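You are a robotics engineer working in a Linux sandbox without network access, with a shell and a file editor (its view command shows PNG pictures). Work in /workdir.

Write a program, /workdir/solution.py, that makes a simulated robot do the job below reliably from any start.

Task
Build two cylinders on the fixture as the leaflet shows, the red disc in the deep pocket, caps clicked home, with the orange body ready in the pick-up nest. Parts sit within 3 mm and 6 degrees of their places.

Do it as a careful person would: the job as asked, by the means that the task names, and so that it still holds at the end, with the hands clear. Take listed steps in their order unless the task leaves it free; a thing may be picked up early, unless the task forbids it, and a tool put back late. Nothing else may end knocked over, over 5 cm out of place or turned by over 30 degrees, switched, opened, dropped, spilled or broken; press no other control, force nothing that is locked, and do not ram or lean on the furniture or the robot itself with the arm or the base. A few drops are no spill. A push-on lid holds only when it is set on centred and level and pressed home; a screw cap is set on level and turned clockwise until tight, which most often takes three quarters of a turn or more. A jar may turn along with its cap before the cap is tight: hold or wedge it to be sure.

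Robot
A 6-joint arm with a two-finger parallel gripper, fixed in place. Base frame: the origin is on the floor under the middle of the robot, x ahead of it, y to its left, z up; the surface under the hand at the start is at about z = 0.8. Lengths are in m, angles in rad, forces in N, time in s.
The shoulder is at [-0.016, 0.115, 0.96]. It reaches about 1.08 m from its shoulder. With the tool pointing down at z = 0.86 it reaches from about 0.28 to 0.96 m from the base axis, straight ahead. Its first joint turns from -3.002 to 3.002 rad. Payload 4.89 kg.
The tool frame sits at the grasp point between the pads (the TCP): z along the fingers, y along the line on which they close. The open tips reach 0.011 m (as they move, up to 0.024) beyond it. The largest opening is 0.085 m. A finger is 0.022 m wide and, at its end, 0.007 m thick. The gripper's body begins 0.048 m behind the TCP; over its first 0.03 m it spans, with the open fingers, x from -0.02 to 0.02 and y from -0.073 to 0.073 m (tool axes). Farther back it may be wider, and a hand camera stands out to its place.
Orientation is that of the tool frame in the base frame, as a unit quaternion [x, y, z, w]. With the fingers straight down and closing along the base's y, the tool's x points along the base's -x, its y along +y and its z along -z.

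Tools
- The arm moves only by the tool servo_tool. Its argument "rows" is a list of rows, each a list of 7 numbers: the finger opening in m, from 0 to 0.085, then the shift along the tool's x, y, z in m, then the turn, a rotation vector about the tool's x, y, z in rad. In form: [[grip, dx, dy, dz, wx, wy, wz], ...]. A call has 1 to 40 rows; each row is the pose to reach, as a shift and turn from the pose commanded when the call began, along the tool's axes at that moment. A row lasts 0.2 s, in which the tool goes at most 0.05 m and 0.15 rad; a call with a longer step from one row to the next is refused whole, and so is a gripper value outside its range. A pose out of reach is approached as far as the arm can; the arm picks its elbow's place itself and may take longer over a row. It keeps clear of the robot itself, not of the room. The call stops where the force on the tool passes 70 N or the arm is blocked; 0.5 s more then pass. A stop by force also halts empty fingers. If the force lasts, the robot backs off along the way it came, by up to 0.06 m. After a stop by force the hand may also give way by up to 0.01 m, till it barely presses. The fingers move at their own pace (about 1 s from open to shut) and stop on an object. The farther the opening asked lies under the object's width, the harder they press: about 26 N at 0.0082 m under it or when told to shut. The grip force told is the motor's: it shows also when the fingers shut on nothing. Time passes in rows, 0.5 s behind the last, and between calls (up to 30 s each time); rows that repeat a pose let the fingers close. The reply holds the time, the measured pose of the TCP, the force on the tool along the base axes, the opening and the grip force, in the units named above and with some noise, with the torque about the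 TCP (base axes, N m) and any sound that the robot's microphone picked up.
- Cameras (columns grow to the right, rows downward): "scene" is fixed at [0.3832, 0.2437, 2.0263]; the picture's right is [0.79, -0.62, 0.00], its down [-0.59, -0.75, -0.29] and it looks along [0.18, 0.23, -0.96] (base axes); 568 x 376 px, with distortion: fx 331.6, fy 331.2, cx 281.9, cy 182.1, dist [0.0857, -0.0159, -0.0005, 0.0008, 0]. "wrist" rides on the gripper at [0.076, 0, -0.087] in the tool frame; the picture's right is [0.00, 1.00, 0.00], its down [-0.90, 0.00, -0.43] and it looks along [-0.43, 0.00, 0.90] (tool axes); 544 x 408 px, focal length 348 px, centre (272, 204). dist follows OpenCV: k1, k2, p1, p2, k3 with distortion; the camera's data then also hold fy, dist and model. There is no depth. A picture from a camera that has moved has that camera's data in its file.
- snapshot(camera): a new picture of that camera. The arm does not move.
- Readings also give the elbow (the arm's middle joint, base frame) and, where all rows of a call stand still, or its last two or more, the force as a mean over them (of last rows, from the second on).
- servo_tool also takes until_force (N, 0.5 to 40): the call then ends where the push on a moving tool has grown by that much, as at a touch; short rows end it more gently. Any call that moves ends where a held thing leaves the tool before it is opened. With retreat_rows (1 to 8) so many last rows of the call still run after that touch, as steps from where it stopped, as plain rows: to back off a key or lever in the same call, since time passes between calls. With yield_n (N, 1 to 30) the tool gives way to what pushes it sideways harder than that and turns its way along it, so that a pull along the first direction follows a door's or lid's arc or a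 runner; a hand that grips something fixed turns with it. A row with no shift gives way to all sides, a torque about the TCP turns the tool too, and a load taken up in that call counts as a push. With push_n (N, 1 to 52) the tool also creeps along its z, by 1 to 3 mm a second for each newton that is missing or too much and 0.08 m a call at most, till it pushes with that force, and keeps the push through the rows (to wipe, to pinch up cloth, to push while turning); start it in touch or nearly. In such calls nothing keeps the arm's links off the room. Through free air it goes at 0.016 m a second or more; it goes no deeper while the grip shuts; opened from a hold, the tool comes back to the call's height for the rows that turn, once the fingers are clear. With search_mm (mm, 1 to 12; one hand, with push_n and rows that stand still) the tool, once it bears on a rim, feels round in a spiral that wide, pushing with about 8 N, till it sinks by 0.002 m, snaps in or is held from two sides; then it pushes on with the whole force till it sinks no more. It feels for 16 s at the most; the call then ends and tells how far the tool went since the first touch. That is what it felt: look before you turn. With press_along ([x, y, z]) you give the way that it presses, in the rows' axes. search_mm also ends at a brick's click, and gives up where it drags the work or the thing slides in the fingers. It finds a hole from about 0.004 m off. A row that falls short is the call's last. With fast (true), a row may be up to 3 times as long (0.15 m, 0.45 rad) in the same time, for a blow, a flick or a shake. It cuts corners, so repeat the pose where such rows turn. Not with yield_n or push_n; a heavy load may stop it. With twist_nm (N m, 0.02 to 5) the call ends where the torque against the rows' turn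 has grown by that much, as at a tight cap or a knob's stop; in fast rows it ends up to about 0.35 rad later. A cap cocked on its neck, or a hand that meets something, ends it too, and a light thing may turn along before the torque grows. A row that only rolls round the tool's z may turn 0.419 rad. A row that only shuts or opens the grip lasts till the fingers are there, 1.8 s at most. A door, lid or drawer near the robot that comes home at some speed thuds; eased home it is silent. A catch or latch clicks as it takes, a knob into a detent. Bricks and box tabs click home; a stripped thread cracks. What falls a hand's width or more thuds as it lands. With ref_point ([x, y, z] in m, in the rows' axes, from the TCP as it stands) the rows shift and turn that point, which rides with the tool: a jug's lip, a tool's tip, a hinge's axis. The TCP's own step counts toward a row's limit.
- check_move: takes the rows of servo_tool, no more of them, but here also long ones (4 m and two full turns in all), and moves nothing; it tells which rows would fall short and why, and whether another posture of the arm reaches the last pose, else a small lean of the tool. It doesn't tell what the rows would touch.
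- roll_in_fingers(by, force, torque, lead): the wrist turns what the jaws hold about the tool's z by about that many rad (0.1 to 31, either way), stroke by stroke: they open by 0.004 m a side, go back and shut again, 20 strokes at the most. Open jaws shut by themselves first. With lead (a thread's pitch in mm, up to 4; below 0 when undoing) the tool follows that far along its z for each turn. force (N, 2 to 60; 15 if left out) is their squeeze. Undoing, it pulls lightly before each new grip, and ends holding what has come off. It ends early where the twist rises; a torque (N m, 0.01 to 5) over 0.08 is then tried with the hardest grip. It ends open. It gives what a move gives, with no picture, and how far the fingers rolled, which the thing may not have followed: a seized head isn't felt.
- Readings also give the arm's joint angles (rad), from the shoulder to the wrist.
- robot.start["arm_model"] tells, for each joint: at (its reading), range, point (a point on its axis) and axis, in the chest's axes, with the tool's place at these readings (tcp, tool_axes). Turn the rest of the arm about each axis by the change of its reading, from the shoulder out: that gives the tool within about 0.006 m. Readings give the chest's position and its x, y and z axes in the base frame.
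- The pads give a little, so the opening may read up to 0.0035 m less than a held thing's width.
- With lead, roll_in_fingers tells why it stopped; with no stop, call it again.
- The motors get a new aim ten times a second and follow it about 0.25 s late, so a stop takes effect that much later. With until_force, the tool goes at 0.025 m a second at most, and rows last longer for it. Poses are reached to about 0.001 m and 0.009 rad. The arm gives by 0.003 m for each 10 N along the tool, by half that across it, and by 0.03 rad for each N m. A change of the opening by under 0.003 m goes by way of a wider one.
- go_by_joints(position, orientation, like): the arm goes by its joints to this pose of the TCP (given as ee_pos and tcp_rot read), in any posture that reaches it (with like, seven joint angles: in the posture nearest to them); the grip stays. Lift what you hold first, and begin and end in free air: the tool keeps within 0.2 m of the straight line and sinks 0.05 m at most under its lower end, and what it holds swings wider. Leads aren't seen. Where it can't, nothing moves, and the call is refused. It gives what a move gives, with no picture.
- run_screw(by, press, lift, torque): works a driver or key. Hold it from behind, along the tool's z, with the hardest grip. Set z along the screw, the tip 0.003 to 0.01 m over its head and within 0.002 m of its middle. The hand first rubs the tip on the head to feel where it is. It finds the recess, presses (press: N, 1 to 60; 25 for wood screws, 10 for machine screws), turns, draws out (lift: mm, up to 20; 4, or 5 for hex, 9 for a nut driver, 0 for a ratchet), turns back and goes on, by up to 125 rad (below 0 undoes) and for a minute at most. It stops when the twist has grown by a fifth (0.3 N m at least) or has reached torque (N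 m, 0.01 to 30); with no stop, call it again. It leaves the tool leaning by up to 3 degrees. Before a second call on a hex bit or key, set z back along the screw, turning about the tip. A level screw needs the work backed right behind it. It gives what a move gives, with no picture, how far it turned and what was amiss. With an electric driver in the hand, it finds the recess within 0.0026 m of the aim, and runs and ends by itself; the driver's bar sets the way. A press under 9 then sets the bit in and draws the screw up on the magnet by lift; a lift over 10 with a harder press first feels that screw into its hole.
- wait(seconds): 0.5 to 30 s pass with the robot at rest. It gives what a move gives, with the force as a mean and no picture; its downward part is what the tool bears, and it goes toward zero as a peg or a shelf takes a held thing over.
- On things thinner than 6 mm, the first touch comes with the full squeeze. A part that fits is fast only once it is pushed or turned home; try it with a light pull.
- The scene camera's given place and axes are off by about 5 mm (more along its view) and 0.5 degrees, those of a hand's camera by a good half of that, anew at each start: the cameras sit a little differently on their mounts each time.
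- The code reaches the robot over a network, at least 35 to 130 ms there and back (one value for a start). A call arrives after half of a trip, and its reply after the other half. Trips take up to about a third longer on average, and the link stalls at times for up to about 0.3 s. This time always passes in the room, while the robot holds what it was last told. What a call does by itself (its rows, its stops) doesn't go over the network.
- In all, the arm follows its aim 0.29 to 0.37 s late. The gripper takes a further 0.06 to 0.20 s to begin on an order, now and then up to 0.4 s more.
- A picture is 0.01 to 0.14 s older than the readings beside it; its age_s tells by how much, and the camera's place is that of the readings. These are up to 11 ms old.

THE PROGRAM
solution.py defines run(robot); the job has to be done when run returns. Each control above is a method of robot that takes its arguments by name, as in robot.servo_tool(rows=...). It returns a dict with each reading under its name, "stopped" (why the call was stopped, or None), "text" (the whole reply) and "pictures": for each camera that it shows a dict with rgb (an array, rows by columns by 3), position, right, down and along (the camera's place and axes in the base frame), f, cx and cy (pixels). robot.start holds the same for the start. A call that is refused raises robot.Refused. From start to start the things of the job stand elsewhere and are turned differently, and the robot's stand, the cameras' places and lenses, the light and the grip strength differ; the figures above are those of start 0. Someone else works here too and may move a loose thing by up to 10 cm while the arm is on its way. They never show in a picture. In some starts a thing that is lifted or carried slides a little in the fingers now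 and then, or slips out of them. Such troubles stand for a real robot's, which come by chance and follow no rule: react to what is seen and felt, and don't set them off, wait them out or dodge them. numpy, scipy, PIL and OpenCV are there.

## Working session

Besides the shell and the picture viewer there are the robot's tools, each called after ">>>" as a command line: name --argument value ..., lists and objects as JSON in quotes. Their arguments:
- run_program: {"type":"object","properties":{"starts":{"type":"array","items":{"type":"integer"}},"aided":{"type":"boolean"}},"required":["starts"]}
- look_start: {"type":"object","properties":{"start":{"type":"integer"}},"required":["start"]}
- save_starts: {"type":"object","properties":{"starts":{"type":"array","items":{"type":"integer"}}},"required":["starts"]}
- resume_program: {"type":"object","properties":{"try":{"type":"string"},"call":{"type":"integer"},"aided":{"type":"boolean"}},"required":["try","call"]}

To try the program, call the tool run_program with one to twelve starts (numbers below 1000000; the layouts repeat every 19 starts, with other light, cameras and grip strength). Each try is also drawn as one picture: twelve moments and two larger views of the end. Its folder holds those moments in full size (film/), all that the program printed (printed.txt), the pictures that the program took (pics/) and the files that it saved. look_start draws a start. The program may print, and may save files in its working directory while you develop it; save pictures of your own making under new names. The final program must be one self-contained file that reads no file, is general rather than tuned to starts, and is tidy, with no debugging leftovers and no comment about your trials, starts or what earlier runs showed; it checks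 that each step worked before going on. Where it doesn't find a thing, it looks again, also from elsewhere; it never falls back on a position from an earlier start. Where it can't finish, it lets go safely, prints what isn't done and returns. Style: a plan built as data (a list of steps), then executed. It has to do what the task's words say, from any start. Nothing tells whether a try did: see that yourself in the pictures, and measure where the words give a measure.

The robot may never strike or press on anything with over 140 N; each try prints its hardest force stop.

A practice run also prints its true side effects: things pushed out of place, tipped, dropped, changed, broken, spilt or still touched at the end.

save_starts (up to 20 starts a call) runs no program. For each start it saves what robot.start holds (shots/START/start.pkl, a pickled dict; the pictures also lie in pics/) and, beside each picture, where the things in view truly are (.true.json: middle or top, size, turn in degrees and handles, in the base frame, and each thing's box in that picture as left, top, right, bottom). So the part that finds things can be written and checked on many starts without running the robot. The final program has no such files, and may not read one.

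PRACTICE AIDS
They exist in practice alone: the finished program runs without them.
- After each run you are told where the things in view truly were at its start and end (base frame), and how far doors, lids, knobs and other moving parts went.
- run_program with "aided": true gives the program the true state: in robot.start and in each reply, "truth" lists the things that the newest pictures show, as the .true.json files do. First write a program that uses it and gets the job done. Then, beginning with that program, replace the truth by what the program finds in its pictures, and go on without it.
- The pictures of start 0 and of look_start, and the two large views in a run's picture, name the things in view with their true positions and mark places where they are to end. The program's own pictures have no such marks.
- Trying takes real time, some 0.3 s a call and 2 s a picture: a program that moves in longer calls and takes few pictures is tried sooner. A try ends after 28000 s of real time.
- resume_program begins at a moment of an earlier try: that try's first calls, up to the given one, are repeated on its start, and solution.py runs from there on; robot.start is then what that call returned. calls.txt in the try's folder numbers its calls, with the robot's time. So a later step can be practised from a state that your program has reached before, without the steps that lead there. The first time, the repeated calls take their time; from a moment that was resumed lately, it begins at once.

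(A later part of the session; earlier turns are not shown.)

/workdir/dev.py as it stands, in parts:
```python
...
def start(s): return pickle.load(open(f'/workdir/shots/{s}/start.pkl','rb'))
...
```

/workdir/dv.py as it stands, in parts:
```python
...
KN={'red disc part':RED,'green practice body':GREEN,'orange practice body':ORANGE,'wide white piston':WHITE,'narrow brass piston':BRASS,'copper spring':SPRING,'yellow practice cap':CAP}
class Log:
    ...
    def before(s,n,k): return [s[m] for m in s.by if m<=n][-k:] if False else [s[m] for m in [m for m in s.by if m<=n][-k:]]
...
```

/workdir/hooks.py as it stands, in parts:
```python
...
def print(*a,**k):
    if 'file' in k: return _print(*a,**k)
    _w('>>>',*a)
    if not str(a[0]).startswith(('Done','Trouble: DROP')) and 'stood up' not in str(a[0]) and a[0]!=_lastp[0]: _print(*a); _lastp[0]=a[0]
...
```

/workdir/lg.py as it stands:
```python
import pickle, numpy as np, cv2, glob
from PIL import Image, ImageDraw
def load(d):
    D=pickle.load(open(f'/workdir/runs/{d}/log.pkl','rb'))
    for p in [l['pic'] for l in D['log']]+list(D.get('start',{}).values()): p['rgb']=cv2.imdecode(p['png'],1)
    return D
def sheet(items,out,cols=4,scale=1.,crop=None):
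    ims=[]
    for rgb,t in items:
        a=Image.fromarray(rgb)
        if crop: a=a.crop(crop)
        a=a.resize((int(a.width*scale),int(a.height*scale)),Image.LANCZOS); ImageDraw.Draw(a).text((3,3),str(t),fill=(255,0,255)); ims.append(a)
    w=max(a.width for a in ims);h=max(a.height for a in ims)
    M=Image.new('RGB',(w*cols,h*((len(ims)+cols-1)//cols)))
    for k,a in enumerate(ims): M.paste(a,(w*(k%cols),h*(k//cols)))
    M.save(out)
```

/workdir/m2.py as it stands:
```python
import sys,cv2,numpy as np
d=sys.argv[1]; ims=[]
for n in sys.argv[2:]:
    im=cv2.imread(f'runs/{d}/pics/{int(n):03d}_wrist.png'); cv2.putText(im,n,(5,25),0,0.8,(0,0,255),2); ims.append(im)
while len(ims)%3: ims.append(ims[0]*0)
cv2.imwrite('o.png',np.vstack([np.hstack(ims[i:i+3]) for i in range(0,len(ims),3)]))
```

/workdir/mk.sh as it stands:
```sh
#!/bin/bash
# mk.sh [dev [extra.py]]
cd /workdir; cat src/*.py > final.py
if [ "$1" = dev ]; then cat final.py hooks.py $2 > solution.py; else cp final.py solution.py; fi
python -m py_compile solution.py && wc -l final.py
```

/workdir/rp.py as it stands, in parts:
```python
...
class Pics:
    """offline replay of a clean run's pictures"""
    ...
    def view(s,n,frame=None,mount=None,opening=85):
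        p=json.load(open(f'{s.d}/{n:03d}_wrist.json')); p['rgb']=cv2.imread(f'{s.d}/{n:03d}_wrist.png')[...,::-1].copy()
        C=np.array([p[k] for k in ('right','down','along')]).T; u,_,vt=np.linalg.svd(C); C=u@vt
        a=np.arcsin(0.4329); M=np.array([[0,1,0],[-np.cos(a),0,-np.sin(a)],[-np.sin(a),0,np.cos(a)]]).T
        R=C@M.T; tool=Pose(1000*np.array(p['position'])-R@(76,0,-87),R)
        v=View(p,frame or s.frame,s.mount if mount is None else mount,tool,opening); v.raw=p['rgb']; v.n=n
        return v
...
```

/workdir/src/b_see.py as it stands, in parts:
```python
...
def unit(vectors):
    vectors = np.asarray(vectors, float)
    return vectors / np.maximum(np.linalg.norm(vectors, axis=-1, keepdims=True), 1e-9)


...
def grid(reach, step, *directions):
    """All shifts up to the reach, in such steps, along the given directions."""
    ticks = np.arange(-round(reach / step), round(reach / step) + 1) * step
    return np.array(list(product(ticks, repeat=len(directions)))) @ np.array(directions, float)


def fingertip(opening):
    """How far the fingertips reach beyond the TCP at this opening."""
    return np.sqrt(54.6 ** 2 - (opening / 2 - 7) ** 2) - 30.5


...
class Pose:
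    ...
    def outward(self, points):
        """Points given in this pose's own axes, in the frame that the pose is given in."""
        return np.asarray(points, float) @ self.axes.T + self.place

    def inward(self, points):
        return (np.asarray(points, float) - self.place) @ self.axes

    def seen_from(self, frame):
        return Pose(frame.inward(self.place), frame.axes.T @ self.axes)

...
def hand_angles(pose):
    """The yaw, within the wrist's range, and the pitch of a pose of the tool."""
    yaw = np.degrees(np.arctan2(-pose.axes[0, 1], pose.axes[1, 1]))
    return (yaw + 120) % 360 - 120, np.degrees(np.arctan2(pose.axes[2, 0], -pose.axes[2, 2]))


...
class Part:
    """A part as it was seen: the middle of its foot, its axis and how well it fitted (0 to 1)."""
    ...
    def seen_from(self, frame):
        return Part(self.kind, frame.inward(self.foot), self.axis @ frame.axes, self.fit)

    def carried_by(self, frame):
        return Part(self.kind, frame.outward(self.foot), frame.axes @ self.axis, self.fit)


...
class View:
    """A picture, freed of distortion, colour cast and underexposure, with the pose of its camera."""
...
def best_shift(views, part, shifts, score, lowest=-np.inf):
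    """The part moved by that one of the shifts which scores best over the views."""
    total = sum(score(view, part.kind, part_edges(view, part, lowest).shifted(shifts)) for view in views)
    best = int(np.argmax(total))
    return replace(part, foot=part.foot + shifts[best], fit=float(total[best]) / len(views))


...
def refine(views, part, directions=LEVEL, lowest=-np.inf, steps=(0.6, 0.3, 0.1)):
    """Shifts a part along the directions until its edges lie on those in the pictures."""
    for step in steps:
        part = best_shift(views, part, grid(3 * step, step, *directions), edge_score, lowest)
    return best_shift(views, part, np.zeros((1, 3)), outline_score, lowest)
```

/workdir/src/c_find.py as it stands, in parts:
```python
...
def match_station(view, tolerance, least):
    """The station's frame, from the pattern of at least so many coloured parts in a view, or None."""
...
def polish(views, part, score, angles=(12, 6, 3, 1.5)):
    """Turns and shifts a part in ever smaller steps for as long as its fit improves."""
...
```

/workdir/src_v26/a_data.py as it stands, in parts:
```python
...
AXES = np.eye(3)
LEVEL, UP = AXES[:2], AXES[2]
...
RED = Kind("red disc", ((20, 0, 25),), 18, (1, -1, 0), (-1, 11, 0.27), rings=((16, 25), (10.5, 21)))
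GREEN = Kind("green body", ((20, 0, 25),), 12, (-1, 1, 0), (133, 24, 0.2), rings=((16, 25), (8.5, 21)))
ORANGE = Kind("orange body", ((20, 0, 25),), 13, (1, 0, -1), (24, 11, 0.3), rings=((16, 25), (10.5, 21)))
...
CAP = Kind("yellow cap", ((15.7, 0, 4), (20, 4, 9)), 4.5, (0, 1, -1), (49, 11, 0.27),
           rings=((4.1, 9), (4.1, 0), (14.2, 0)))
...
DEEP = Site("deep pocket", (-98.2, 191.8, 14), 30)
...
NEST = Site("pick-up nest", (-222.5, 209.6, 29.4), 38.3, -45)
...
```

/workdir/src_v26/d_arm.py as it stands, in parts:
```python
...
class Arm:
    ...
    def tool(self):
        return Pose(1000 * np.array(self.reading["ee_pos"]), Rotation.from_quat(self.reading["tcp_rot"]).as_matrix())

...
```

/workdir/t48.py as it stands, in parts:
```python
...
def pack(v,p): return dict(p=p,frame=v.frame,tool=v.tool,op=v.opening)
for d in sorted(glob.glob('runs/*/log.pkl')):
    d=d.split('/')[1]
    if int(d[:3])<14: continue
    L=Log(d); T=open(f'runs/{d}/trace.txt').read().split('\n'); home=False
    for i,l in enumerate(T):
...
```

```bash
cd /workdir; cat > t53.py <<'EOF'
from dv import *
from multiprocessing import Pool
cv2.setNumThreads(1)
def job(d):
    L=Log(d); out=[]
    for l in open(f'runs/{d}/trace.txt'):
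        if 'fit_any_pose -> <' not in l: continue
        kind=[x for x in KN.values() if x.name[:6]==l.split('<')[1][:6]][0]
        n=int(l.split()[0]); foot=np.array(eval(l[l.index('['):l.index(']')+1])); fit=float(l.split('fit ')[1].split('>')[0])
        ax=l.split(' ax ')[1]; ax=np.array(eval(ax[:ax.index(']')+1])) if ax.startswith('[') else UP
        vs=L.before(n,3); p=Part(kind,foot,unit(ax)); tr=[np.linalg.norm(c-p.middle) for v in vs for k,c,t in v.truth if k is kind]
        out.append((kind.name,min(tr) if tr else 99,fit,best_shift(vs,p,np.zeros((1,3)),outline_score).fit,d,n)); L.c.clear()
    return out
ds=[d.split('/')[1] for d in sorted(glob.glob('runs/*/log.pkl')) if int(d[5:8])>=19]
with Pool(2) as P: R=sum(P.map(job,ds,1),[])
for k in KN.values():
    for lab,f in (('+',lambda d:d<5),('-',lambda d:d>25)):
        a=np.array([r[2:4] for r in R if r[0]==k.name and f(r[1])])
        if len(a): print(k.name[:6],lab,len(a),'old',np.percentile(a[:,0],(0,10,50,90,100)),'new',np.percentile(a[:,1],(0,10,50,90,100)),'diff',np.percentile(a[:,1]-a[:,0],(0,50,100)))
# first sight
bad=0;n=0
for f in sorted(glob.glob('shots/*/start.pkl')):
    s=pickle.load(open(f,'rb')); v=View(s['pictures']['scene'],Pose(800*UP,AXES)); n+=1
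    fr=match_station(v,25,4) or match_station(v,40,4)
    if not fr or abs(np.degrees(np.arctan2(fr.axes[1,0],fr.axes[0,0]))+45)>6: print(f,fr and fr.place)
print(n,'scenes')
for d in sorted(glob.glob('runs/*/pics/002_scene.png')):
    import json; p=json.load(open(d[:-3]+'json')); p['rgb']=cv2.imread(d)[...,::-1]; v=View(p,Pose(800*UP,AXES)); n+=1
    fr=match_station(v,25,4) or match_station(v,40,4)
    if not fr or abs(np.degrees(np.arctan2(fr.axes[1,0],fr.axes[0,0]))+45)>6: print(d,fr and fr.place)
print(n)
EOF
timeout 575 python t53.py
```

```text
red di + 45 old [0.99 0.99 1.   1.   1.  ] new [0.99 1.   1.   1.   1.  ] diff [-0.   -0.    0.01]
red di - 4 old [0.   0.   0.04 0.1  0.11] new [0.   0.   0.04 0.1  0.1 ] diff [-0.01 -0.    0.  ]
green  + 24 old [0.78 0.84 0.9  0.95 0.98] new [0.75 0.8  0.87 0.95 0.98] diff [-0.06 -0.02  0.01]
green  - 1 old [0. 0. 0. 0. 0.] new [0. 0. 0. 0. 0.] diff [0. 0. 0.]
orange + 18 old [0.84 0.95 0.98 0.99 1.  ] new [0.84 0.94 0.98 1.   1.  ] diff [-0.01 -0.    0.01]
wide w + 20 old [0.46 0.49 0.69 0.85 0.9 ] new [0.54 0.62 0.75 0.84 0.89] diff [-0.07  0.02  0.3 ]
wide w - 13 old [0.11 0.12 0.17 0.33 0.33] new [0.1  0.11 0.18 0.37 0.37] diff [-0.02  0.    0.08]
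narrow + 34 old [0.82 0.9  1.   1.   1.  ] new [0.82 0.91 1.   1.   1.  ] diff [-0.01 -0.    0.01]
narrow - 1 old [0. 0. 0. 0. 0.] new [0. 0. 0. 0. 0.] diff [0. 0. 0.]
copper + 52 old [0.7  0.84 0.99 1.   1.  ] new [0.69 0.84 0.99 1.   1.  ] diff [-0.13 -0.    0.05]
copper - 12 old [0. 0. 0. 0. 0.] new [0. 0. 0. 0. 0.] diff [0. 0. 0.]
yellow + 31 old [0.69 0.92 1.   1.   1.  ] new [0.67 0.91 1.   1.   1.  ] diff [-0.02 -0.    0.01]
yellow - 1 old [0. 0. 0. 0. 0.] new [0. 0. 0. 0. 0.] diff [0. 0. 0.]
19 scenes
89
```

```bash
cd /workdir; ./mk.sh; cat > t54.py <<'EOF'
from rp import *
P=Pics('025_start1009')
for n in P.ns[21:]:
    v=P[n]; t=v.tool.seen_from(P.frame)
    if t.place[2]<115 and t.place[1]>150: print(n,t.place,np.round(hand_angles(t)))
EOF
python t54.py; awk '{print $1,$2,$4,$5,$6,$7,$8}' runs/025_start1009/calls.txt | sed -n '255,275p' | cut -c1-100
```

```text
1475 final.py
59 [-51.6  191.85  79.89] [-0.  0.]
65 [-98.09 192.52  79.97] [-0.  0.]
97 [-98.95 194.25  81.72] [-0.  0.]
124 [-98.33 194.47  80.49] [-0. -0.]
155 [-99.32 194.37  74.34] [-0.  0.]
194 [-51.28 192.66  77.47] [-0. -0.]
225 [-50.44 193.48  94.22] [-0.  0.]
252 [-50.8  192.51  93.75] [-0.  0.]
282 [-51.63 194.51  86.81] [-1.  0.]
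483 [-52.42 194.09  89.19] [-0.  0.]
517 [-225.48  213.65  114.8 ] [-45.   1.]
255 438.5 servo_tool    
256 441.0 servo_tool    
257 442.3 servo_tool    
258 443.6 servo_tool    
259 446.1 servo_tool    
260 447.4 servo_tool    
261 448.6 servo_tool    
262 449.9 servo_tool    
263 451.2 servo_tool    
264 452.5 servo_tool    
265 453.7 servo_tool    
266 456.1 servo_tool    
267 457.4 servo_tool    
268 458.6 servo_tool    
269 460.9 servo_tool    
270 462.2 servo_tool    
271 463.4 servo_tool    
272 464.7 servo_tool    
273 467.1 servo_tool    
274 468.4 servo_tool    
275 469.7 servo_tool    
```

```bash
cd /workdir; ls runs/025_start1009/pics | grep png | sed 's/_wrist.png//' | tr '\n' ' ' | cut -c 150-; python m2.py 025_start1009 155 282 483; cp o.png tmp/a.png; python - <<'EOF'
import cv2,numpy as np
im=cv2.imread('/workdir/tmp/a.png'); cs=[im[150:400,i*544+140:i*544+404] for i in range(3)]
cv2.imwrite('/workdir/o.png',cv2.resize(np.hstack(cs),None,fx=2,fy=2,interpolation=cv2.INTER_CUBIC))
EOF
```

```text
97 107 110 112 114 118 124 139 141 144 146 148 155 169 171 181 184 188 194 208 210 213 215 218 225 236 238 240 242 247 252 265 267 269 272 275 282 468 470 472 476 483 492 494 503 505 508 517 666 668 
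```

View /workdir/o.png

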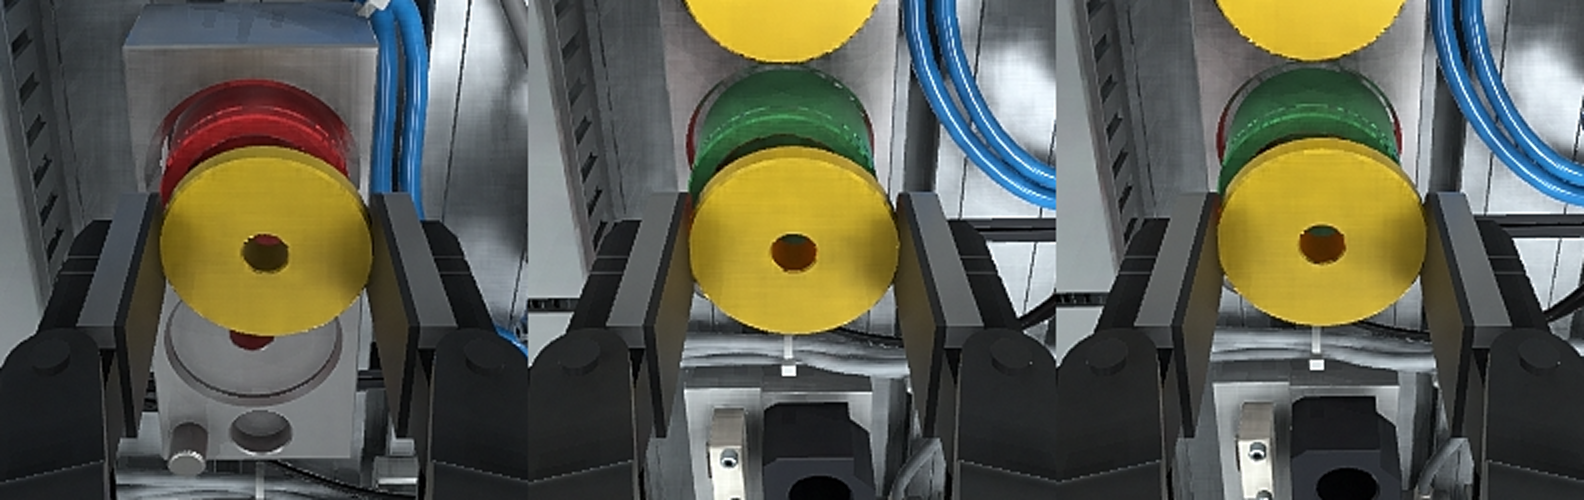

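```bash
cd /workdir; ./mk.sh dev
```

```text
1475 final.py
```

>>> run_program --starts '[1009,1010]' --aided true

```text
start 1009: the program ran to its end; ended at 664 s after 353 calls; force stops 0; side effects: none; picture: runs/026_start1009/film.png
truly, at the start (base frame, m): red disc part middle [0.789, 0.499, 0.839], turned -45.0 degrees; wide white piston middle [0.623, 0.394, 0.816], turned -45.0 degrees; copper spring middle [0.588, 0.429, 0.813], turned -45.0 degrees; green practice body middle [0.547, 0.47, 0.819], turned -45.0 degrees; narrow brass piston middle [0.754, 0.262, 0.816], turned -45.0 degrees; copper spring middle [0.79, 0.227, 0.813], turned -45.0 degrees; orange practice body middle [0.831, 0.186, 0.819], turned -45.0 degrees; yellow practice cap middle [0.664, 0.353, 0.811], turned -45.0 degrees; yellow practice cap middle [0.713, 0.303, 0.811], turned -45.0 degrees; upper coils middle [0.588, 0.429, 0.821], slid to 0.0 (shut 0.0, open 0.008); spare end cap middle [0.373, 0.709, 0.807], turned -45.0 degrees
truly, at the end (base frame, m): red disc part middle [0.756, 0.533, 0.826], turned -52.0 degrees; green practice body middle [0.79, 0.499, 0.839], turned -7.0 degrees; orange practice body middle [0.681, 0.633, 0.842], turned -45.0 degrees; yellow practice cap middle [0.756, 0.533, 0.84], turned -45.0 degrees; yellow practice cap middle [0.79, 0.499, 0.853], turned -45.0 degrees; practice parts rail middle [0.689, 0.328, 0.803], turned -45.0 degrees; upper coils middle [0.924, 0.377, 0.929], slid to 0.0 (shut 0.0, open 0.008); spring feeder slide middle [0.915, 0.386, 0.826], slid to 0.0 (shut 0.0, open 0.066); end cap middle [1.078, 0.478, 0.936], turned -45.0 degrees
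truly, parts that move: upper coils slides from 0 (shut) to 8 (open) mm: 0 at the start, 0 to 2.6 on the way, 0 at the end; spring feeder slide slides from 0 (shut) to 66 (open) mm: 0 at the start, 0 to 0 on the way, 0 at the end; clamp knob turns from 0 (shut) to 180 (open) degrees: 0 at the start, 0 to 0 on the way, 0 at the end; cap pusher slides from 0 (shut) to 83 (open) mm: 0 at the start, 0 to 0 on the way, 0 at the end; height probe slides from 0 (shut) to 64 (open) mm: 0 at the start, 0 to 0 on the way, 0 at the end; slotted stop bar slides from 0 (shut) to 40 (open) mm: 0 at the start, 0 to 0 on the way, 0 at the end
Trouble: the green body slipped out of the fingers.
Trouble: the yellow cap slipped out of the fingers.
The job is done.

start 1010: the program ran to its end; ended at 573 s after 320 calls; force stops 0; side effects: none; picture: runs/026_start1010/film.png
truly, at the start (base frame, m): red disc part middle [0.789, 0.428, 0.839], turned -45.0 degrees; wide white piston middle [0.63, 0.318, 0.816], turned -45.0 degrees; green practice body middle [0.554, 0.394, 0.819], turned -45.0 degrees; narrow brass piston middle [0.762, 0.186, 0.816], turned -45.0 degrees; orange practice body middle [0.838, 0.11, 0.819], turned -45.0 degrees; yellow practice cap middle [0.671, 0.277, 0.811], turned -45.0 degrees; yellow practice cap middle [0.721, 0.227, 0.811], turned -45.0 degrees
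truly, at the end (base frame, m): red disc part middle [0.756, 0.462, 0.826], turned -45.0 degrees; green practice body middle [0.79, 0.429, 0.839], turned -61.0 degrees; orange practice body middle [0.68, 0.562, 0.842], turned -46.0 degrees; yellow practice cap middle [0.756, 0.462, 0.84], turned -45.0 degrees; yellow practice cap middle [0.79, 0.429, 0.853], turned 0.0 degrees; upper coils middle [0.924, 0.307, 0.929], slid to 0.0 (shut 0.0, open 0.008); practice parts rail middle [0.696, 0.252, 0.803], turned -45.0 degrees; coil spring middle [0.924, 0.307, 0.921], turned -45.0 degrees; spring feeder slide middle [0.915, 0.315, 0.826], slid to 0.0 (shut 0.0, open 0.066); end cap middle [1.077, 0.408, 0.936], turned -45.0 degrees
truly, parts that move: spring feeder slide slides from 0 (shut) to 66 (open) mm: 0 at the start, 0 to 0 on the way, 0 at the end; upper coils slides from 0 (shut) to 8 (open) mm: 0 at the start, 0 to 0.1 on the way, 0 at the end; clamp knob turns from 0 (shut) to 180 (open) degrees: 0 at the start, 0 to 0 on the way, 0 at the end; slotted stop bar slides from 0 (shut) to 40 (open) mm: 0 at the start, 0 to 0 on the way, 0 at the end; cap pusher slides from 0 (shut) to 83 (open) mm: 0 at the start, 0 to 0 on the way, 0 at the end; height probe slides from 0 (shut) to 64 (open) mm: 0 at the start, 0 to 0 on the way, 0 at the end
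The orange body has slid in the fingers.
The job is done.
```

```bash
cd /workdir; grep "calibrate\|fit_outline\|slid\|>>>" runs/026_start1009/trace.txt | cut -c1-420; cat > t55.py <<'EOF'
from rp import *
P=Pics('025_start1009'); L=Log('026_start1009')
np.set_printoptions(precision=2)
print('025',P.mount*[1,1,1,57,57,57],P.frame.place,'026',L.mount*[1,1,1,57,57,57],L.frame.place)
print('offset of frames at sites',[L.frame.inward(P.frame.outward(s.floor))-s.floor for s in (DEEP,NEST)])
def show(v,kind,tag):
    t=v.tool.seen_from(v.frame); held=Part(kind,np.array([0,0,fingertip(40)+kind.pinch]),-UP); p=held.carried_by(t)
    p=best_shift([v],p,grid(5,.5,*AXES),outline_score); p=polish([v],p,edge_score,(3,1.5,.7)); q=p.seen_from(t); print(tag,v.n,q.foot-held.foot,q.axis,round(p.fit,2))
for n,k in ((65,RED),(155,CAP),(194,GREEN),(282,CAP),(483,CAP),(517,ORANGE)): show(P.view(n,opening=40),k,'025 '+k.name)
for n in L.by:
    if L.by[n]['tag'].endswith('bring') and L.by[n]['width']>35:
        v=L[n]; k=min(v.truth,key=lambda t:np.linalg.norm(t[1]-v.tool.seen_from(v.frame).outward((0,0,25))))[0]; show(v,k,'026 '+k.name)
EOF
python t55.py
```

```text
41     calibrate -> [[-0.5 -1.2 -1.3  0.   0.  -0. ] [<red di [-50.63, 188.53, 26.76] ax  fit 0.00> <yellow [-35.26, -2.67, 6.28] ax  fit 0.00> <green  [-201.18, -2.92, 6.41] ax  fit 0.00> <yellow [34.79, -2.66, 6.2] ax  fit 0.00> <orange [200.67, -2.46, 6.39] ax  fit 0.00>] 0.13] (2s)
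41     fit_outline -> [[ 0.  -2.9 -0.1] 0.80] 
41     fit_outline -> [[ 0.2 -3.  -0.7] 0.84] 
64 >>> Done: red disc to the deep pocket.
86 >>> Done: wide white piston to the deep pocket.
109 >>> Done: copper spring to the deep pocket.
135 >>> Done: yellow cap to the deep pocket.
146 >>> Trouble: the green body slipped out of the fingers.
194 >>> Done: green body to the shallow pocket.
219 >>> Done: narrow brass piston to the shallow pocket.
243 >>> Done: copper spring to the shallow pocket.
253 >>> Trouble: the yellow cap slipped out of the fingers.
327 >>> Done: yellow cap to the shallow pocket.
352 >>> Done: orange body to the pick-up nest.
353 >>> The job is done.
025 [-0.38 -1.34 -1.41  0.16  0.11 -0.01] [688.79 328.4  799.33] 026 [-0.48 -1.23 -1.3   0.19  0.14 -0.02] [689.38 328.21 799.39]
offset of frames at sites [array([-0.16, -0.09, -0.06]), array([-0.13,  0.17, -0.06])]
025 red disc 65 [-1.57  0.1   0.68] [ 0.01 -0.   -1.  ] 3.86
025 yellow cap 155 [-2.03  0.44 -0.66] [ 0.01 -0.05 -1.  ] 4.61
025 green body 194 [-2.62 -0.05  0.24] [ 0.01  0.01 -1.  ] 3.07
025 yellow cap 282 [-2.74  0.17  0.47] [ 0.01 -0.01 -1.  ] 4.91
025 yellow cap 483 [-1.63  0.1   1.72] [ 0.01 -0.   -1.  ] 4.75
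025 orange body 517 [-3.32 -0.08  0.19] [ 0.02  0.02 -1.  ] 3.85
026 red disc 54 [-1.17  0.35  0.38] [ 0.01  0.01 -1.  ] 3.72
026 yellow cap 120 [-2.22  0.92  0.12] [ 0.01 -0.05 -1.  ] 4.69
026 green body 181 [-1.97  0.9   1.32] [ 0.01  0.   -1.  ] 3.18
026 yellow cap 309 [-0.74  0.36  1.29] [ 0.    0.01 -1.  ] 4.72
026 orange body 342 [-0.83  0.08  1.59] [ 0.01  0.01 -1.  ] 3.77
```

```bash
cd /workdir && cat mk.sh && wc -l src/*.py && cat src/a_data.py src/b_see.py
```

```text
#!/bin/bash
# mk.sh [dev [extra.py]]
cd /workdir; cat src/*.py > final.py
if [ "$1" = dev ]; then cat final.py hooks.py $2 > solution.py; else cp final.py solution.py; fi
python -m py_compile solution.py && wc -l final.py
  159 src/a_data.py
  397 src/b_see.py
  193 src/c_find.py
  138 src/d_arm.py
  119 src/e_grasp.py
  469 src/f_job.py
 1475 total
"""Builds two practice cylinders on the fixture and puts the orange body in the pick-up nest.

Lengths are in mm and angles in degrees. Unless said otherwise, places are given in the station's
frame: x along the parts rail from the green body to the orange one, y from the rail toward the
fixture, z up from the table. That frame is measured in the pictures before the work begins.
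"""

from dataclasses import dataclass, field, replace
from functools import cached_property
from itertools import combinations, product

import cv2
import numpy as np
from scipy.optimize import least_squares
from scipy.spatial.transform import Rotation

AXES = np.eye(3)
LEVEL, UP = AXES[:2], AXES[2]


# ---------------------------------------------------------------- the parts and the station

@dataclass(frozen=True)
class Kind:
    """A sort of part: its shape from the foot up, its colour and where it is held."""

    name: str
    stack: tuple        # its cylinders, as radius, bottom and top; the last one is gripped
    pinch: float        # height of the fingertips above its foot
    tint: tuple         # weights of red, green and blue that make it stand out
    hue: tuple = ()     # middle, half width and least saturation; empty for white
    rings: tuple = ()   # further circles on its top or underside, as radius and height
    gleam: tuple = ()   # in a bore: the height of its top, a bright radius there and the dark ones beside it
    blur: float = 2.2   # how many pixels the border of its colour may be off its outline

    @property
    def height(self):
        return self.stack[-1][2]

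    @property
    def width(self):
        return 2 * self.stack[-1][0]

    @property
    def radius(self):
        return max(cylinder[0] for cylinder in self.stack)

    def resembles(self, other):
        """Whether the two kinds are near in colour."""
        return bool(self.hue and other.hue) and abs(self.hue[0] - other.hue[0]) < 30


RED = Kind("red disc", ((20, 0, 25),), 18, (1, -1, 0), (-1, 11, 0.27), rings=((16, 25), (10.5, 21)))
GREEN = Kind("green body", ((20, 0, 25),), 12, (-1, 1, 0), (133, 24, 0.2), rings=((16, 25), (8.5, 21)))
ORANGE = Kind("orange body", ((20, 0, 25),), 13, (1, 0, -1), (24, 11, 0.3), rings=((16, 25), (10.5, 21)))
WHITE = Kind("wide white piston", ((10, 0, 3), (4, 3, 19)), 11, (0.3, 0.4, 0.3), gleam=(21, 2.8, 5.3), blur=3.2)
BRASS = Kind("narrow brass piston", ((8, 0, 3), (4, 3, 19)), 11, (1, 0, -1), (42, 12, 0.2), gleam=(21, 2.8, 5.3))
SPRING = Kind("copper spring", ((7.7, 0, 20.5),), 9.5, (1, 0, -1), (22, 13, 0.08), gleam=(26, 7, 5, 9), blur=3.2)
CAP = Kind("yellow cap", ((15.7, 0, 4), (20, 4, 9)), 4.5, (0, 1, -1), (49, 11, 0.27),
           rings=((4.1, 9), (4.1, 0), (14.2, 0)))
RECESS = 4              # how deep a cap sits in a body


@dataclass(frozen=True)
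class Site:
    """A place for a body: the middle of its floor, the height of its rim and the hand's yaw there."""

    name: str
    floor: tuple
    rim: float
    yaw: float = 0


DEEP = Site("deep pocket", (-98.2, 191.8, 14), 30)
SHALLOW = Site("shallow pocket", (-50.5, 191.7, 27), 30)
NEST = Site("pick-up nest", (-222.5, 209.6, 29.4), 38.3, -45)


@dataclass(frozen=True)
class Step:
    action: str
    kind: Kind
    home: tuple     # where the station's layout has the part, which is where the looking begins
    site: Site

    def __str__(self):
        return f"{self.kind.name} to the {self.site.name}"


PLAN = [
    Step("seat", RED, SHALLOW.floor, DEEP),
    Step("insert", WHITE, (-93, 0, 7), DEEP),
    Step("insert", SPRING, (-143, 0, 7), DEEP),
    Step("close", CAP, (-35, 0, 7), DEEP),
    Step("seat", GREEN, (-201, 0, 7), SHALLOW),
    Step("insert", BRASS, (93, 0, 7), SHALLOW),
    Step("insert", SPRING, (143, 0, 7), SHALLOW),
    Step("close", CAP, (35, 0, 7), SHALLOW),
    Step("seat", ORANGE, (201, 0, 7), NEST),
]
LANDMARKS = [step for step in PLAN if step.action != "insert"]

# Edges seen from above: lines, circles (x, y, radius) and their height.
FIXTURE_OUTLINE = ([[(-129, 166.3), (-8.2, 166.3), (-8.2, 217.6), (-129, 217.6), (-129, 166.3)]],
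                   [(-98.2, 191.9, 23.3)], DEEP.rim)
NEST_OUTLINE = ([[(-237, 186.7), (-215, 170.4), (-183.4, 213.3), (-205, 229.3)],
                 [(-243, 197), (-231, 188.1), (-209, 187.4), (-198.4, 202.6), (-204.9, 223.4), (-217, 232.3)]],
                [], NEST.rim)

# What the hand has to keep clear of: x from, x to, y from, y to, top.
HARDWARE = {
    "parts rail": (-235, 235, -23, 23, 7),
    "left mounting rail, front": (-450, -14, 48, 54, 8),
    "left mounting rail, back": (-450, -14, 78, 84, 8),
    "left mounting rail, floor": (-450, -14, 54, 78, 1),
    "left mounting rail, screw": (-39, -30, 61, 70, 5.5),
    "right mounting rail": (62, 450, 48, 84, 8),
    "valve plate": (-193, -112, 31, 78, 16),
    "valves": (-180, -130, 34, 72, 30),
    "valve lead": (-135, -102, 72, 102, 20),
    "left terminals": (-310, -215, 36, 110, 32),
    "left plug and cable": (-400, -275, 45, 92, 82),
    "right terminals": (85, 182, 35, 110, 32),
    "right plug": (92, 115, 45, 92, 55),
    "cable gland": (5, 37, 58, 90, 8),
    "duct": (-450, 450, 109, 142.5, 35),
    "fixture": (-129, -8, 165.5, 218, 30),
    "pin": (-23, -11, 170, 181, 38),
    "nest": (-255, -183, 170, 245, 38),
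    "slide": (-330, -255, 215, 320, 90),
    "upper slide": (-450, -330, 270, 450, 220),
    "sensor": (-110, -25, 250, 295, 62),
    "ejector": (45, 110, 158, 220, 50),
    "magazine": (100, 220, 158, 270, 130),
    "spring tube": (120, 156, 182, 218, 330),
    "left trays": (-700, -470, -60, 300, 50),
    "right trays": (440, 700, -60, 300, 50),
}
SOLIDS = ("parts rail", "duct", "fixture")
LEADS = {
    "cable": (13, 115, 66, 88, 82),
    "hoses": (-185, -130, 68, 160, 72),
    "hoses by the fixture": (-152, -132, 143, 225, 15),
}
GATE = (-65, -45)               # the stretch of x where the duct is crossed, between the hoses and the cable
BARE_TABLE = (-60, -115)        # where a part is stood up again
WAITING_PLACE = (-170, -115)    # where a part waits while its body is put back
TRAVEL_HEIGHT = 125
TABLE_HEIGHT = 800              # roughly, in the robot's base frame

# Poses of the hand for pictures: place, yaw and pitch.
OVERVIEW = ((0, 20, 260), 90)
SURVEY = [
    OVERVIEW, ((170, -40, 240), 90), ((60, 0, 190), 0), ((0, -20, 130), 0), ((-70, 0, 125), 0, 25),
    ((-170, -40, 240), 90), ((-60, 0, 190), 180), ((70, 0, 125), 180, 25), ((-45, -10, 125), 180),
    ((0, 50, 125), 90), ((-55, 120, 140), 90), ((-80, 90, 140), 180), ((-70, 185, 140), 90), ((-205, 185, 140), 90),
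    ((-205, 185, 140), 0), ((-60, 175, 140), 0), ((-30, 90, 140), 0), ((-55, 70, 140), -70),
]


# ---------------------------------------------------------------- geometry

def turn(axis, degrees):
    """The rotation matrix for a turn about an axis."""
    return Rotation.from_rotvec(np.radians(degrees) * unit(axis)).as_matrix()


def unit(vectors):
    vectors = np.asarray(vectors, float)
    return vectors / np.maximum(np.linalg.norm(vectors, axis=-1, keepdims=True), 1e-9)


def across(axis):
    """Two unit vectors at right angles to the axis and to each other."""
    first = unit(np.cross(axis, UP if abs(axis[2]) < 0.9 else (1, 0, 0)))
    return first, np.cross(axis, first)


def apart(a, b):
    """The level distance between two places."""
    return float(np.hypot(a[0] - b[0], a[1] - b[1]))


def grid(reach, step, *directions):
    """All shifts up to the reach, in such steps, along the given directions."""
    ticks = np.arange(-round(reach / step), round(reach / step) + 1) * step
    return np.array(list(product(ticks, repeat=len(directions)))) @ np.array(directions, float)


def fingertip(opening):
    """How far the fingertips reach beyond the TCP at this opening."""
    return np.sqrt(54.6 ** 2 - (opening / 2 - 7) ** 2) - 30.5


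@dataclass(frozen=True)
class Pose:
    place: np.ndarray
    axes: np.ndarray

    def outward(self, points):
        """Points given in this pose's own axes, in the frame that the pose is given in."""
        return np.asarray(points, float) @ self.axes.T + self.place

    def inward(self, points):
        return (np.asarray(points, float) - self.place) @ self.axes

    def seen_from(self, frame):
        return Pose(frame.inward(self.place), frame.axes.T @ self.axes)

    def carrying(self, pose):
        return Pose(self.outward(pose.place), self.axes @ pose.axes)

    def shifted(self, shift):
        return Pose(self.place + shift, self.axes)


def hand(place, yaw, pitch=0):
    """A pose of the tool. At yaw 0 the fingers close along y; a pitch above 0 lifts the hand camera."""
    return Pose(np.array(place, float), turn(UP, yaw) @ np.diag([-1, 1, -1]) @ turn((0, 1, 0), pitch))


def hand_angles(pose):
    """The yaw, within the wrist's range, and the pitch of a pose of the tool."""
    yaw = np.degrees(np.arctan2(-pose.axes[0, 1], pose.axes[1, 1]))
    return (yaw + 120) % 360 - 120, np.degrees(np.arctan2(pose.axes[2, 0], -pose.axes[2, 2]))


@dataclass(frozen=True)
class Part:
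    """A part as it was seen: the middle of its foot, its axis and how well it fitted (0 to 1)."""

    kind: Kind
    foot: np.ndarray
    axis: np.ndarray = field(default_factory=UP.copy)
    fit: float = 0.0

    def at(self, height):
        return self.foot + height * self.axis

    @property
    def middle(self):
        return self.at(self.kind.height / 2)

    @property
    def tilt(self):
        return float(np.degrees(np.arccos(np.clip(self.axis[2], -1, 1))))

    @cached_property
    def rims(self):
        """Points on the rims of its cylinders."""
        return np.concatenate([circle(self.at(height), radius, self.axis, 3)[0]
                               for radius, *ends in self.kind.stack for height in ends])

    def turned(self, axis):
        """The part turned about its middle to this axis."""
        return Part(self.kind, self.middle - self.kind.height / 2 * unit(axis), unit(axis), self.fit)

    def seen_from(self, frame):
        return Part(self.kind, frame.inward(self.foot), self.axis @ frame.axes, self.fit)

    def carried_by(self, frame):
        return Part(self.kind, frame.outward(self.foot), frame.axes @ self.axis, self.fit)


# ---------------------------------------------------------------- seeing

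class View:
    """A picture, freed of distortion, colour cast and underexposure, with the pose of its camera."""

    def __init__(self, picture, frame, mount=np.zeros(6), tool=None, opening=None):
        left, _, right = np.linalg.svd(np.array([picture[k] for k in ("right", "down", "along")]).T)
        self.told = Pose(1000 * np.array(picture["position"]), left @ right)
        self.focal = np.array([picture["f"], picture.get("fy", picture["f"])])
        self.centre = np.array([picture["cx"], picture["cy"]])
        self.tool, self.opening, self.maps = tool, opening, {}
        self.set_camera(frame, mount)
        rgb = np.ascontiguousarray(picture["rgb"][..., :3])
        if np.any(picture.get("dist", 0)):
            lens = np.array([[self.focal[0], 0, self.centre[0]], [0, self.focal[1], self.centre[1]], [0, 0, 1]])
            rgb = cv2.undistort(rgb, lens, np.array(picture["dist"], float))
        peak = rgb.max(2).astype(np.float32)
        white = float(np.percentile(peak[::2, ::2], 99.8))
        self.highlights, self.glare = (np.clip((peak - level + 22) / 15, 0, 1) for level in (white, max(white, 217)))
        gain = np.clip(175 / (np.percentile(rgb[::4, ::4], 85) + 1), 1, 2.5)
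        self.rgb = cv2.GaussianBlur((gain * balanced(rgb)).astype(np.float32), (0, 0), 0.6)

    def set_camera(self, frame, mount):
        """Places the camera in a frame, corrected by a shift and a turn along its own axes."""
        self.frame = frame
        self.camera = self.told.carrying(Pose(mount[:3], Rotation.from_rotvec(mount[3:]).as_matrix())).seen_from(frame)

    def pixels(self, points):
        local = self.camera.inward(points)
        return local[..., :2] / np.maximum(local[..., 2:], 1) * self.focal + self.centre

    def ray(self, pixel):
        return unit(self.camera.axes @ np.append((pixel - self.centre) / self.focal, 1))

    def on_level(self, pixel, z):
        """The place at the height z that a pixel shows."""
        ray = self.ray(pixel)
        return self.camera.place + ray * (z - self.camera.place[2]) / min(ray[2], -1e-3)

    @cached_property
    def free(self):
        """1 where the picture isn't covered by the fingers."""
        free = np.ones(self.rgb.shape[:2], np.uint8)
        if self.tool is not None:
            half, tip = self.opening / 2, fingertip(self.opening)
            finger = [(12, half - 0.5, tip + 1), (12, half + 9.5, tip + 1), (12, half - 0.5, tip - 38),
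                      (15, half + 24, tip - 38), (21, half + 2, tip - 62), (21, half + 70, tip - 62)]
            for side in (1, -1):
                corners = [(front * x, side * y, z) for x, y, z in finger for front in (1, -1)]
                hull = cv2.convexHull(self.pixels(self.frame.inward(self.tool.outward(corners))).astype(np.int32))
                cv2.fillConvexPoly(free, hull, 0)
        return cv2.erode(free, np.ones((5, 5)), borderValue=0).astype(np.float32)

    def shows(self, part, share=0.8):
        """Whether at least that share of a part's outline is in the picture and clear of the fingers."""
        if self.camera.inward(part.middle)[2] < 40:
            return False
        points = part_edges(self, part).points
        return sample(self.free, self.pixels(points[None])).mean() >= share

    def tinted(self, tint):
        if tint not in self.maps:
            self.maps[tint] = self.rgb @ np.array(tint, np.float32)
        return self.maps[tint]

    def coloured(self, kind):
        """How well each pixel has the colour of this kind of part, from 0 to 1."""
        if kind.hue not in self.maps:
            hue, saturation, value = cv2.split(cv2.cvtColor(self.rgb, cv2.COLOR_RGB2HSV))
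            if kind.hue:
                middle, spread, least = kind.hue
                off = np.abs((hue - middle - 5 * self.glare + 180) % 360 - 180) - 8 * self.glare
                vivid = saturation - least * (1 - self.glare / 2)
                tests = (spread - off) / 4 + 0.5, vivid / 0.15, (saturation * value - 8) / 10
            else:
                warmth = cv2.GaussianBlur((self.rgb[..., 0] - self.rgb[..., 2]) / (value + 10), (0, 0), 0.8)
                creamy = np.maximum((warmth - 0.012) / 0.043, self.highlights)
                tests = creamy, (0.2 - saturation) / 0.06, (value - 30) / 20
            self.maps[kind.hue] = np.clip(tests, 0, 1).prod(0)
        return self.maps[kind.hue]

    def covers(self, kind):
        """Maps of what such a part covers. A spring has gaps, and where its wire loses its colour it is a dark line."""
        if kind is not SPRING:
            return [self.coloured(kind)]
        if kind not in self.maps:
            copper, grey = self.coloured(kind), self.rgb[..., 1:].mean(2)
            behind = closed(grey, 7)
            lines = np.clip(8 * (behind - grey) / (behind + 10) - 0.5, 0, 1)
            near = np.clip(cv2.GaussianBlur(copper, (0, 0), 3.5) * 40 - 0.3, 0, 1)
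            self.maps[kind] = [closed(copper, 17), closed(np.maximum(copper, lines * near), 17)]
        return self.maps[kind]

    def outside(self, parts, border):
        """1 where the picture is clear of these parts by a border of about half so many pixels."""
        mask = np.ones(self.rgb.shape[:2], np.uint8)
        for part in parts:
            if self.camera.inward(part.middle)[2] > 40:
                cv2.fillConvexPoly(mask, cv2.convexHull(self.pixels(part.rims).round().astype(np.int32)), 0)
        return cv2.erode(mask, np.ones((border, border))).astype(np.float32)

    def share_in_colour(self, part):
        """How much of the area where a part should be has its colour."""
        inside = 1 - self.outside([part], 1)
        return (self.coloured(part.kind) * inside).sum() / max(inside.sum(), 1)

    def covered_apart_from(self, kind, parts):
        """What the kind covers, without those of the parts that could be taken for it."""
        return self.covers(kind)[0] * self.outside([part for part in parts if kind.resembles(part.kind)], 5)

    def blobs(self, kind, z):
        """Patches of the kind's colour, as places at the height z, with their diameters."""
        mask = cv2.morphologyEx((self.coloured(kind) > 0.5).astype(np.uint8), cv2.MORPH_CLOSE, np.ones((3, 3)))
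        _, _, stats, middles = cv2.connectedComponentsWithStats(mask)
        found = []
        for area, middle in zip(stats[1:, 4], middles[1:]):
            if area >= 6:
                place = self.on_level(middle, z)
                found.append((place, 2 * np.sqrt(area / np.pi) * self.camera.inward(place)[2] / self.focal[0]))
        return found

    def steps(self, image, points, normals, reach):
        """The image's fall across edges through these points, and where that could be seen."""
        pixels, shift = self.pixels(points), reach * normals
        fall = sample(image, pixels - shift) - sample(image, pixels + shift)
        return fall, sample(self.free, pixels) * ~self.screened(points)

    def screened(self, points):
        """Which of the points lie inside or behind the solid hardware."""
        eye, hidden = self.camera.place, False
        for left, right, front, back, top in (HARDWARE[name] for name in SOLIDS):
            share = (eye[2] - top) / np.maximum(eye[2] - points[..., 2], 1)
            x, y = (eye[axis] + share * (points[..., axis] - eye[axis]) for axis in (0, 1))
            hidden = hidden | ((points[..., 2] < top - 4) & (x > left) & (x < right) & (y > front) & (y < back))
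        return hidden

    def normals(self, points, tangents):
        """The directions in the picture across edges with these points and tangents."""
        along = unit(self.pixels(points + 0.1 * tangents) - self.pixels(points))
        return np.stack([along[:, 1], -along[:, 0]], 1)


def balanced(rgb):
    """The picture with its channels levelled so that grey things of any brightness come out grey."""
    pixels = rgb[::4, ::4].reshape(-1, 3) + 0.5
    pixels = pixels[pixels.max(1) < 250]
    shares = pixels / pixels.mean(1, keepdims=True)
    tinge = np.ptp(shares / np.median(shares, 0), axis=1)
    greys = pixels[tinge <= max(0.2, np.percentile(tinge, 10))]
    bands = [np.median(band, 0) for band in np.array_split(greys[np.argsort(greys.sum(1))], 12)]
    levels = np.maximum.accumulate([np.zeros(3), *bands, 10 * bands[-1]])
    return np.dstack([np.interp(rgb[..., channel], levels[:, channel], levels.mean(1)) for channel in range(3)])


def closed(image, size):
    """The image with its dark gaps up to this size filled in."""
    return cv2.morphologyEx(image, cv2.MORPH_CLOSE, cv2.getStructuringElement(cv2.MORPH_ELLIPSE, (size, size)))


def sample(image, pixels):
    """The image's values at a table of pixels."""
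    if not pixels.size:
        return np.zeros(pixels.shape[:-1])
    return cv2.remap(image, pixels.astype(np.float32), None, cv2.INTER_LINEAR, borderMode=cv2.BORDER_REPLICATE)


def circle(middle, radius, axis=UP, spacing=1.5):
    """Points round a circle, with the outward direction at each."""
    angles = np.linspace(0, 2 * np.pi, max(20, int(2 * np.pi * radius / spacing)), endpoint=False)
    first, second = across(axis)
    outward = np.outer(np.cos(angles), first) + np.outer(np.sin(angles), second)
    return middle + radius * outward, outward


def meets_cylinder(eye, points, part, cylinder, beyond):
    """Whether the sight lines to the points pass through a cylinder of the part, before or beyond them."""
    radius, bottom, top = cylinder
    depths = np.arange(0.7, 45, 0.7) * (1 if beyond else -1)
    local = points[:, None] + unit(points - eye)[:, None] * depths[:, None] - part.foot
    height = local @ part.axis
    inside = (height > bottom) & (height < top) & ((local ** 2).sum(2) - height ** 2 < radius ** 2)
    return inside.any(1)


@dataclass(frozen=True)
class Edges:
    """Points on the edges of a part, with their outward normals in a picture."""

    points: np.ndarray
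    normals: np.ndarray
    outline: np.ndarray     # whether the background lies beyond a point
    piece: np.ndarray       # the cylinder that it belongs to

    def only(self, which):
        return Edges(self.points[..., which, :], self.normals[which], self.outline[which], self.piece[which])

    def shifted(self, shifts):
        return replace(self, points=self.points + shifts[:, None])


def part_edges(view, part, lowest=-np.inf):
    """The edges of a part that face a view, down to the lowest height."""
    eye, axis, stack = view.camera.place, part.axis, part.kind.stack
    rise = (eye - part.foot) @ axis
    aside = eye - part.at(rise)
    pieces = []
    for index, cylinder in enumerate(stack):
        radius, bottom, top = cylinder
        own = []
        for height, face_seen in ((top, rise > top), (bottom, rise < bottom)):
            points, outward = circle(part.at(height), radius, axis)
            wall_seen = outward @ aside > radius
            seen = wall_seen | face_seen
            own.append((points[seen], np.cross(axis, outward[seen]), outward[seen], (wall_seen != face_seen)[seen]))
        distance = np.linalg.norm(aside)
        if distance > radius:
            spacing = 1.5 * np.linalg.norm(eye - part.foot) / distance
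            heights = np.arange(bottom + spacing / 2, top, spacing)
            for side in (1, -1):
                outward = turn(axis, side * np.degrees(np.arccos(radius / distance))) @ unit(aside)
                points, ones = part.foot + np.outer(heights, axis) + radius * outward, np.ones((len(heights), 1))
                own.append((points, ones * axis, ones * outward, np.ones(len(points), bool)))
        for ring, height in part.kind.rings:
            if bottom <= height <= top and (rise > top if height else rise < 0):
                points, outward = circle(part.at(height), ring, axis)
                own.append((points, np.cross(axis, outward), outward, np.zeros(len(points), bool)))
        points, tangents, outward, outline = (np.concatenate(column) for column in zip(*own))
        seen = points[:, 2] > lowest
        for other in stack:
            if other is not cylinder:
                seen &= ~meets_cylinder(eye, points, part, other, False)
                outline &= ~meets_cylinder(eye, points, part, other, True)
        pieces.append((points[seen], tangents[seen], outward[seen], outline[seen], np.full(seen.sum(), index)))
    points, tangents, outward, outline, piece = (np.concatenate(column) for column in zip(*pieces))
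    normals = view.normals(points, tangents)
    normals *= np.sign(((view.pixels(points + outward) - view.pixels(points)) * normals).sum(1, keepdims=True))
    return Edges(points, normals, outline, piece)


def seen_mean(values, seen):
    """The mean over the edge points in sight; it fades where under half of them, or only a few, are."""
    return (values * seen).sum(-1) / np.maximum(seen.sum(-1), max(0.5 * seen.shape[-1], 15))


def outline_score(view, kind, edges):
    """How well the outline parts the kind's colour from its surroundings, for each set of points."""
    outline = edges.only(edges.outline)
    score = np.max([seen_mean(*view.steps(cover, outline.points, outline.normals, kind.blur))
                    for cover in view.covers(kind)], 0)
    return score if kind.hue else (score + edge_score(view, kind, edges, 1.3)) / 2


def line_score(view, tint, points, normals, reach, weights=1):
    """How much more the tint changes across the edges than along them, for each set of points."""
    fall, seen = view.steps(view.tinted(tint), points, normals, reach)
    along = view.steps(view.tinted(tint), points, normals[:, ::-1] * (1, -1), reach)[0]
    value = np.where(fall < 0, weights, 1) * (np.abs(fall) - np.abs(along))
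    return seen_mean(value / (np.abs(value) + 8), seen)


def edge_score(view, kind, edges, reach=0.8):
    """How sharply the kind's tint changes across its edges, for each set of points.

    A white part has little colour to go by, so each of its cylinders has to show.
    """
    if not kind.hue:
        pieces = [edges.only(edges.piece == index) for index in range(len(kind.stack))]
        scores = [line_score(view, kind.tint, own.points, own.normals, reach, np.where(own.outline, 0.6, 1))
                  for own in pieces]
        return (np.mean(scores, 0) + np.min(scores, 0)) / 2
    fall, seen = view.steps(view.tinted(kind.tint), edges.points, edges.normals, reach)
    value = np.where(edges.outline, fall, 0.7 * np.abs(fall))
    return seen_mean(value / np.sqrt(np.abs(value) + 10), seen)


def best_shift(views, part, shifts, score, lowest=-np.inf):
    """The part moved by that one of the shifts which scores best over the views."""
    total = sum(score(view, part.kind, part_edges(view, part, lowest).shifted(shifts)) for view in views)
    best = int(np.argmax(total))
    return replace(part, foot=part.foot + shifts[best], fit=float(total[best]) / len(views))


def scan(views, guess, reach, lowest=-np.inf):
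    """The best fit for a part that stands like the guess, at its height and within the reach."""
    return best_shift(views, guess, grid(reach, 1, *LEVEL), outline_score, lowest)


def refine(views, part, directions=LEVEL, lowest=-np.inf, steps=(0.6, 0.3, 0.1)):
    """Shifts a part along the directions until its edges lie on those in the pictures."""
    for step in steps:
        part = best_shift(views, part, grid(3 * step, step, *directions), edge_score, lowest)
    return best_shift(views, part, np.zeros((1, 3)), outline_score, lowest)
```

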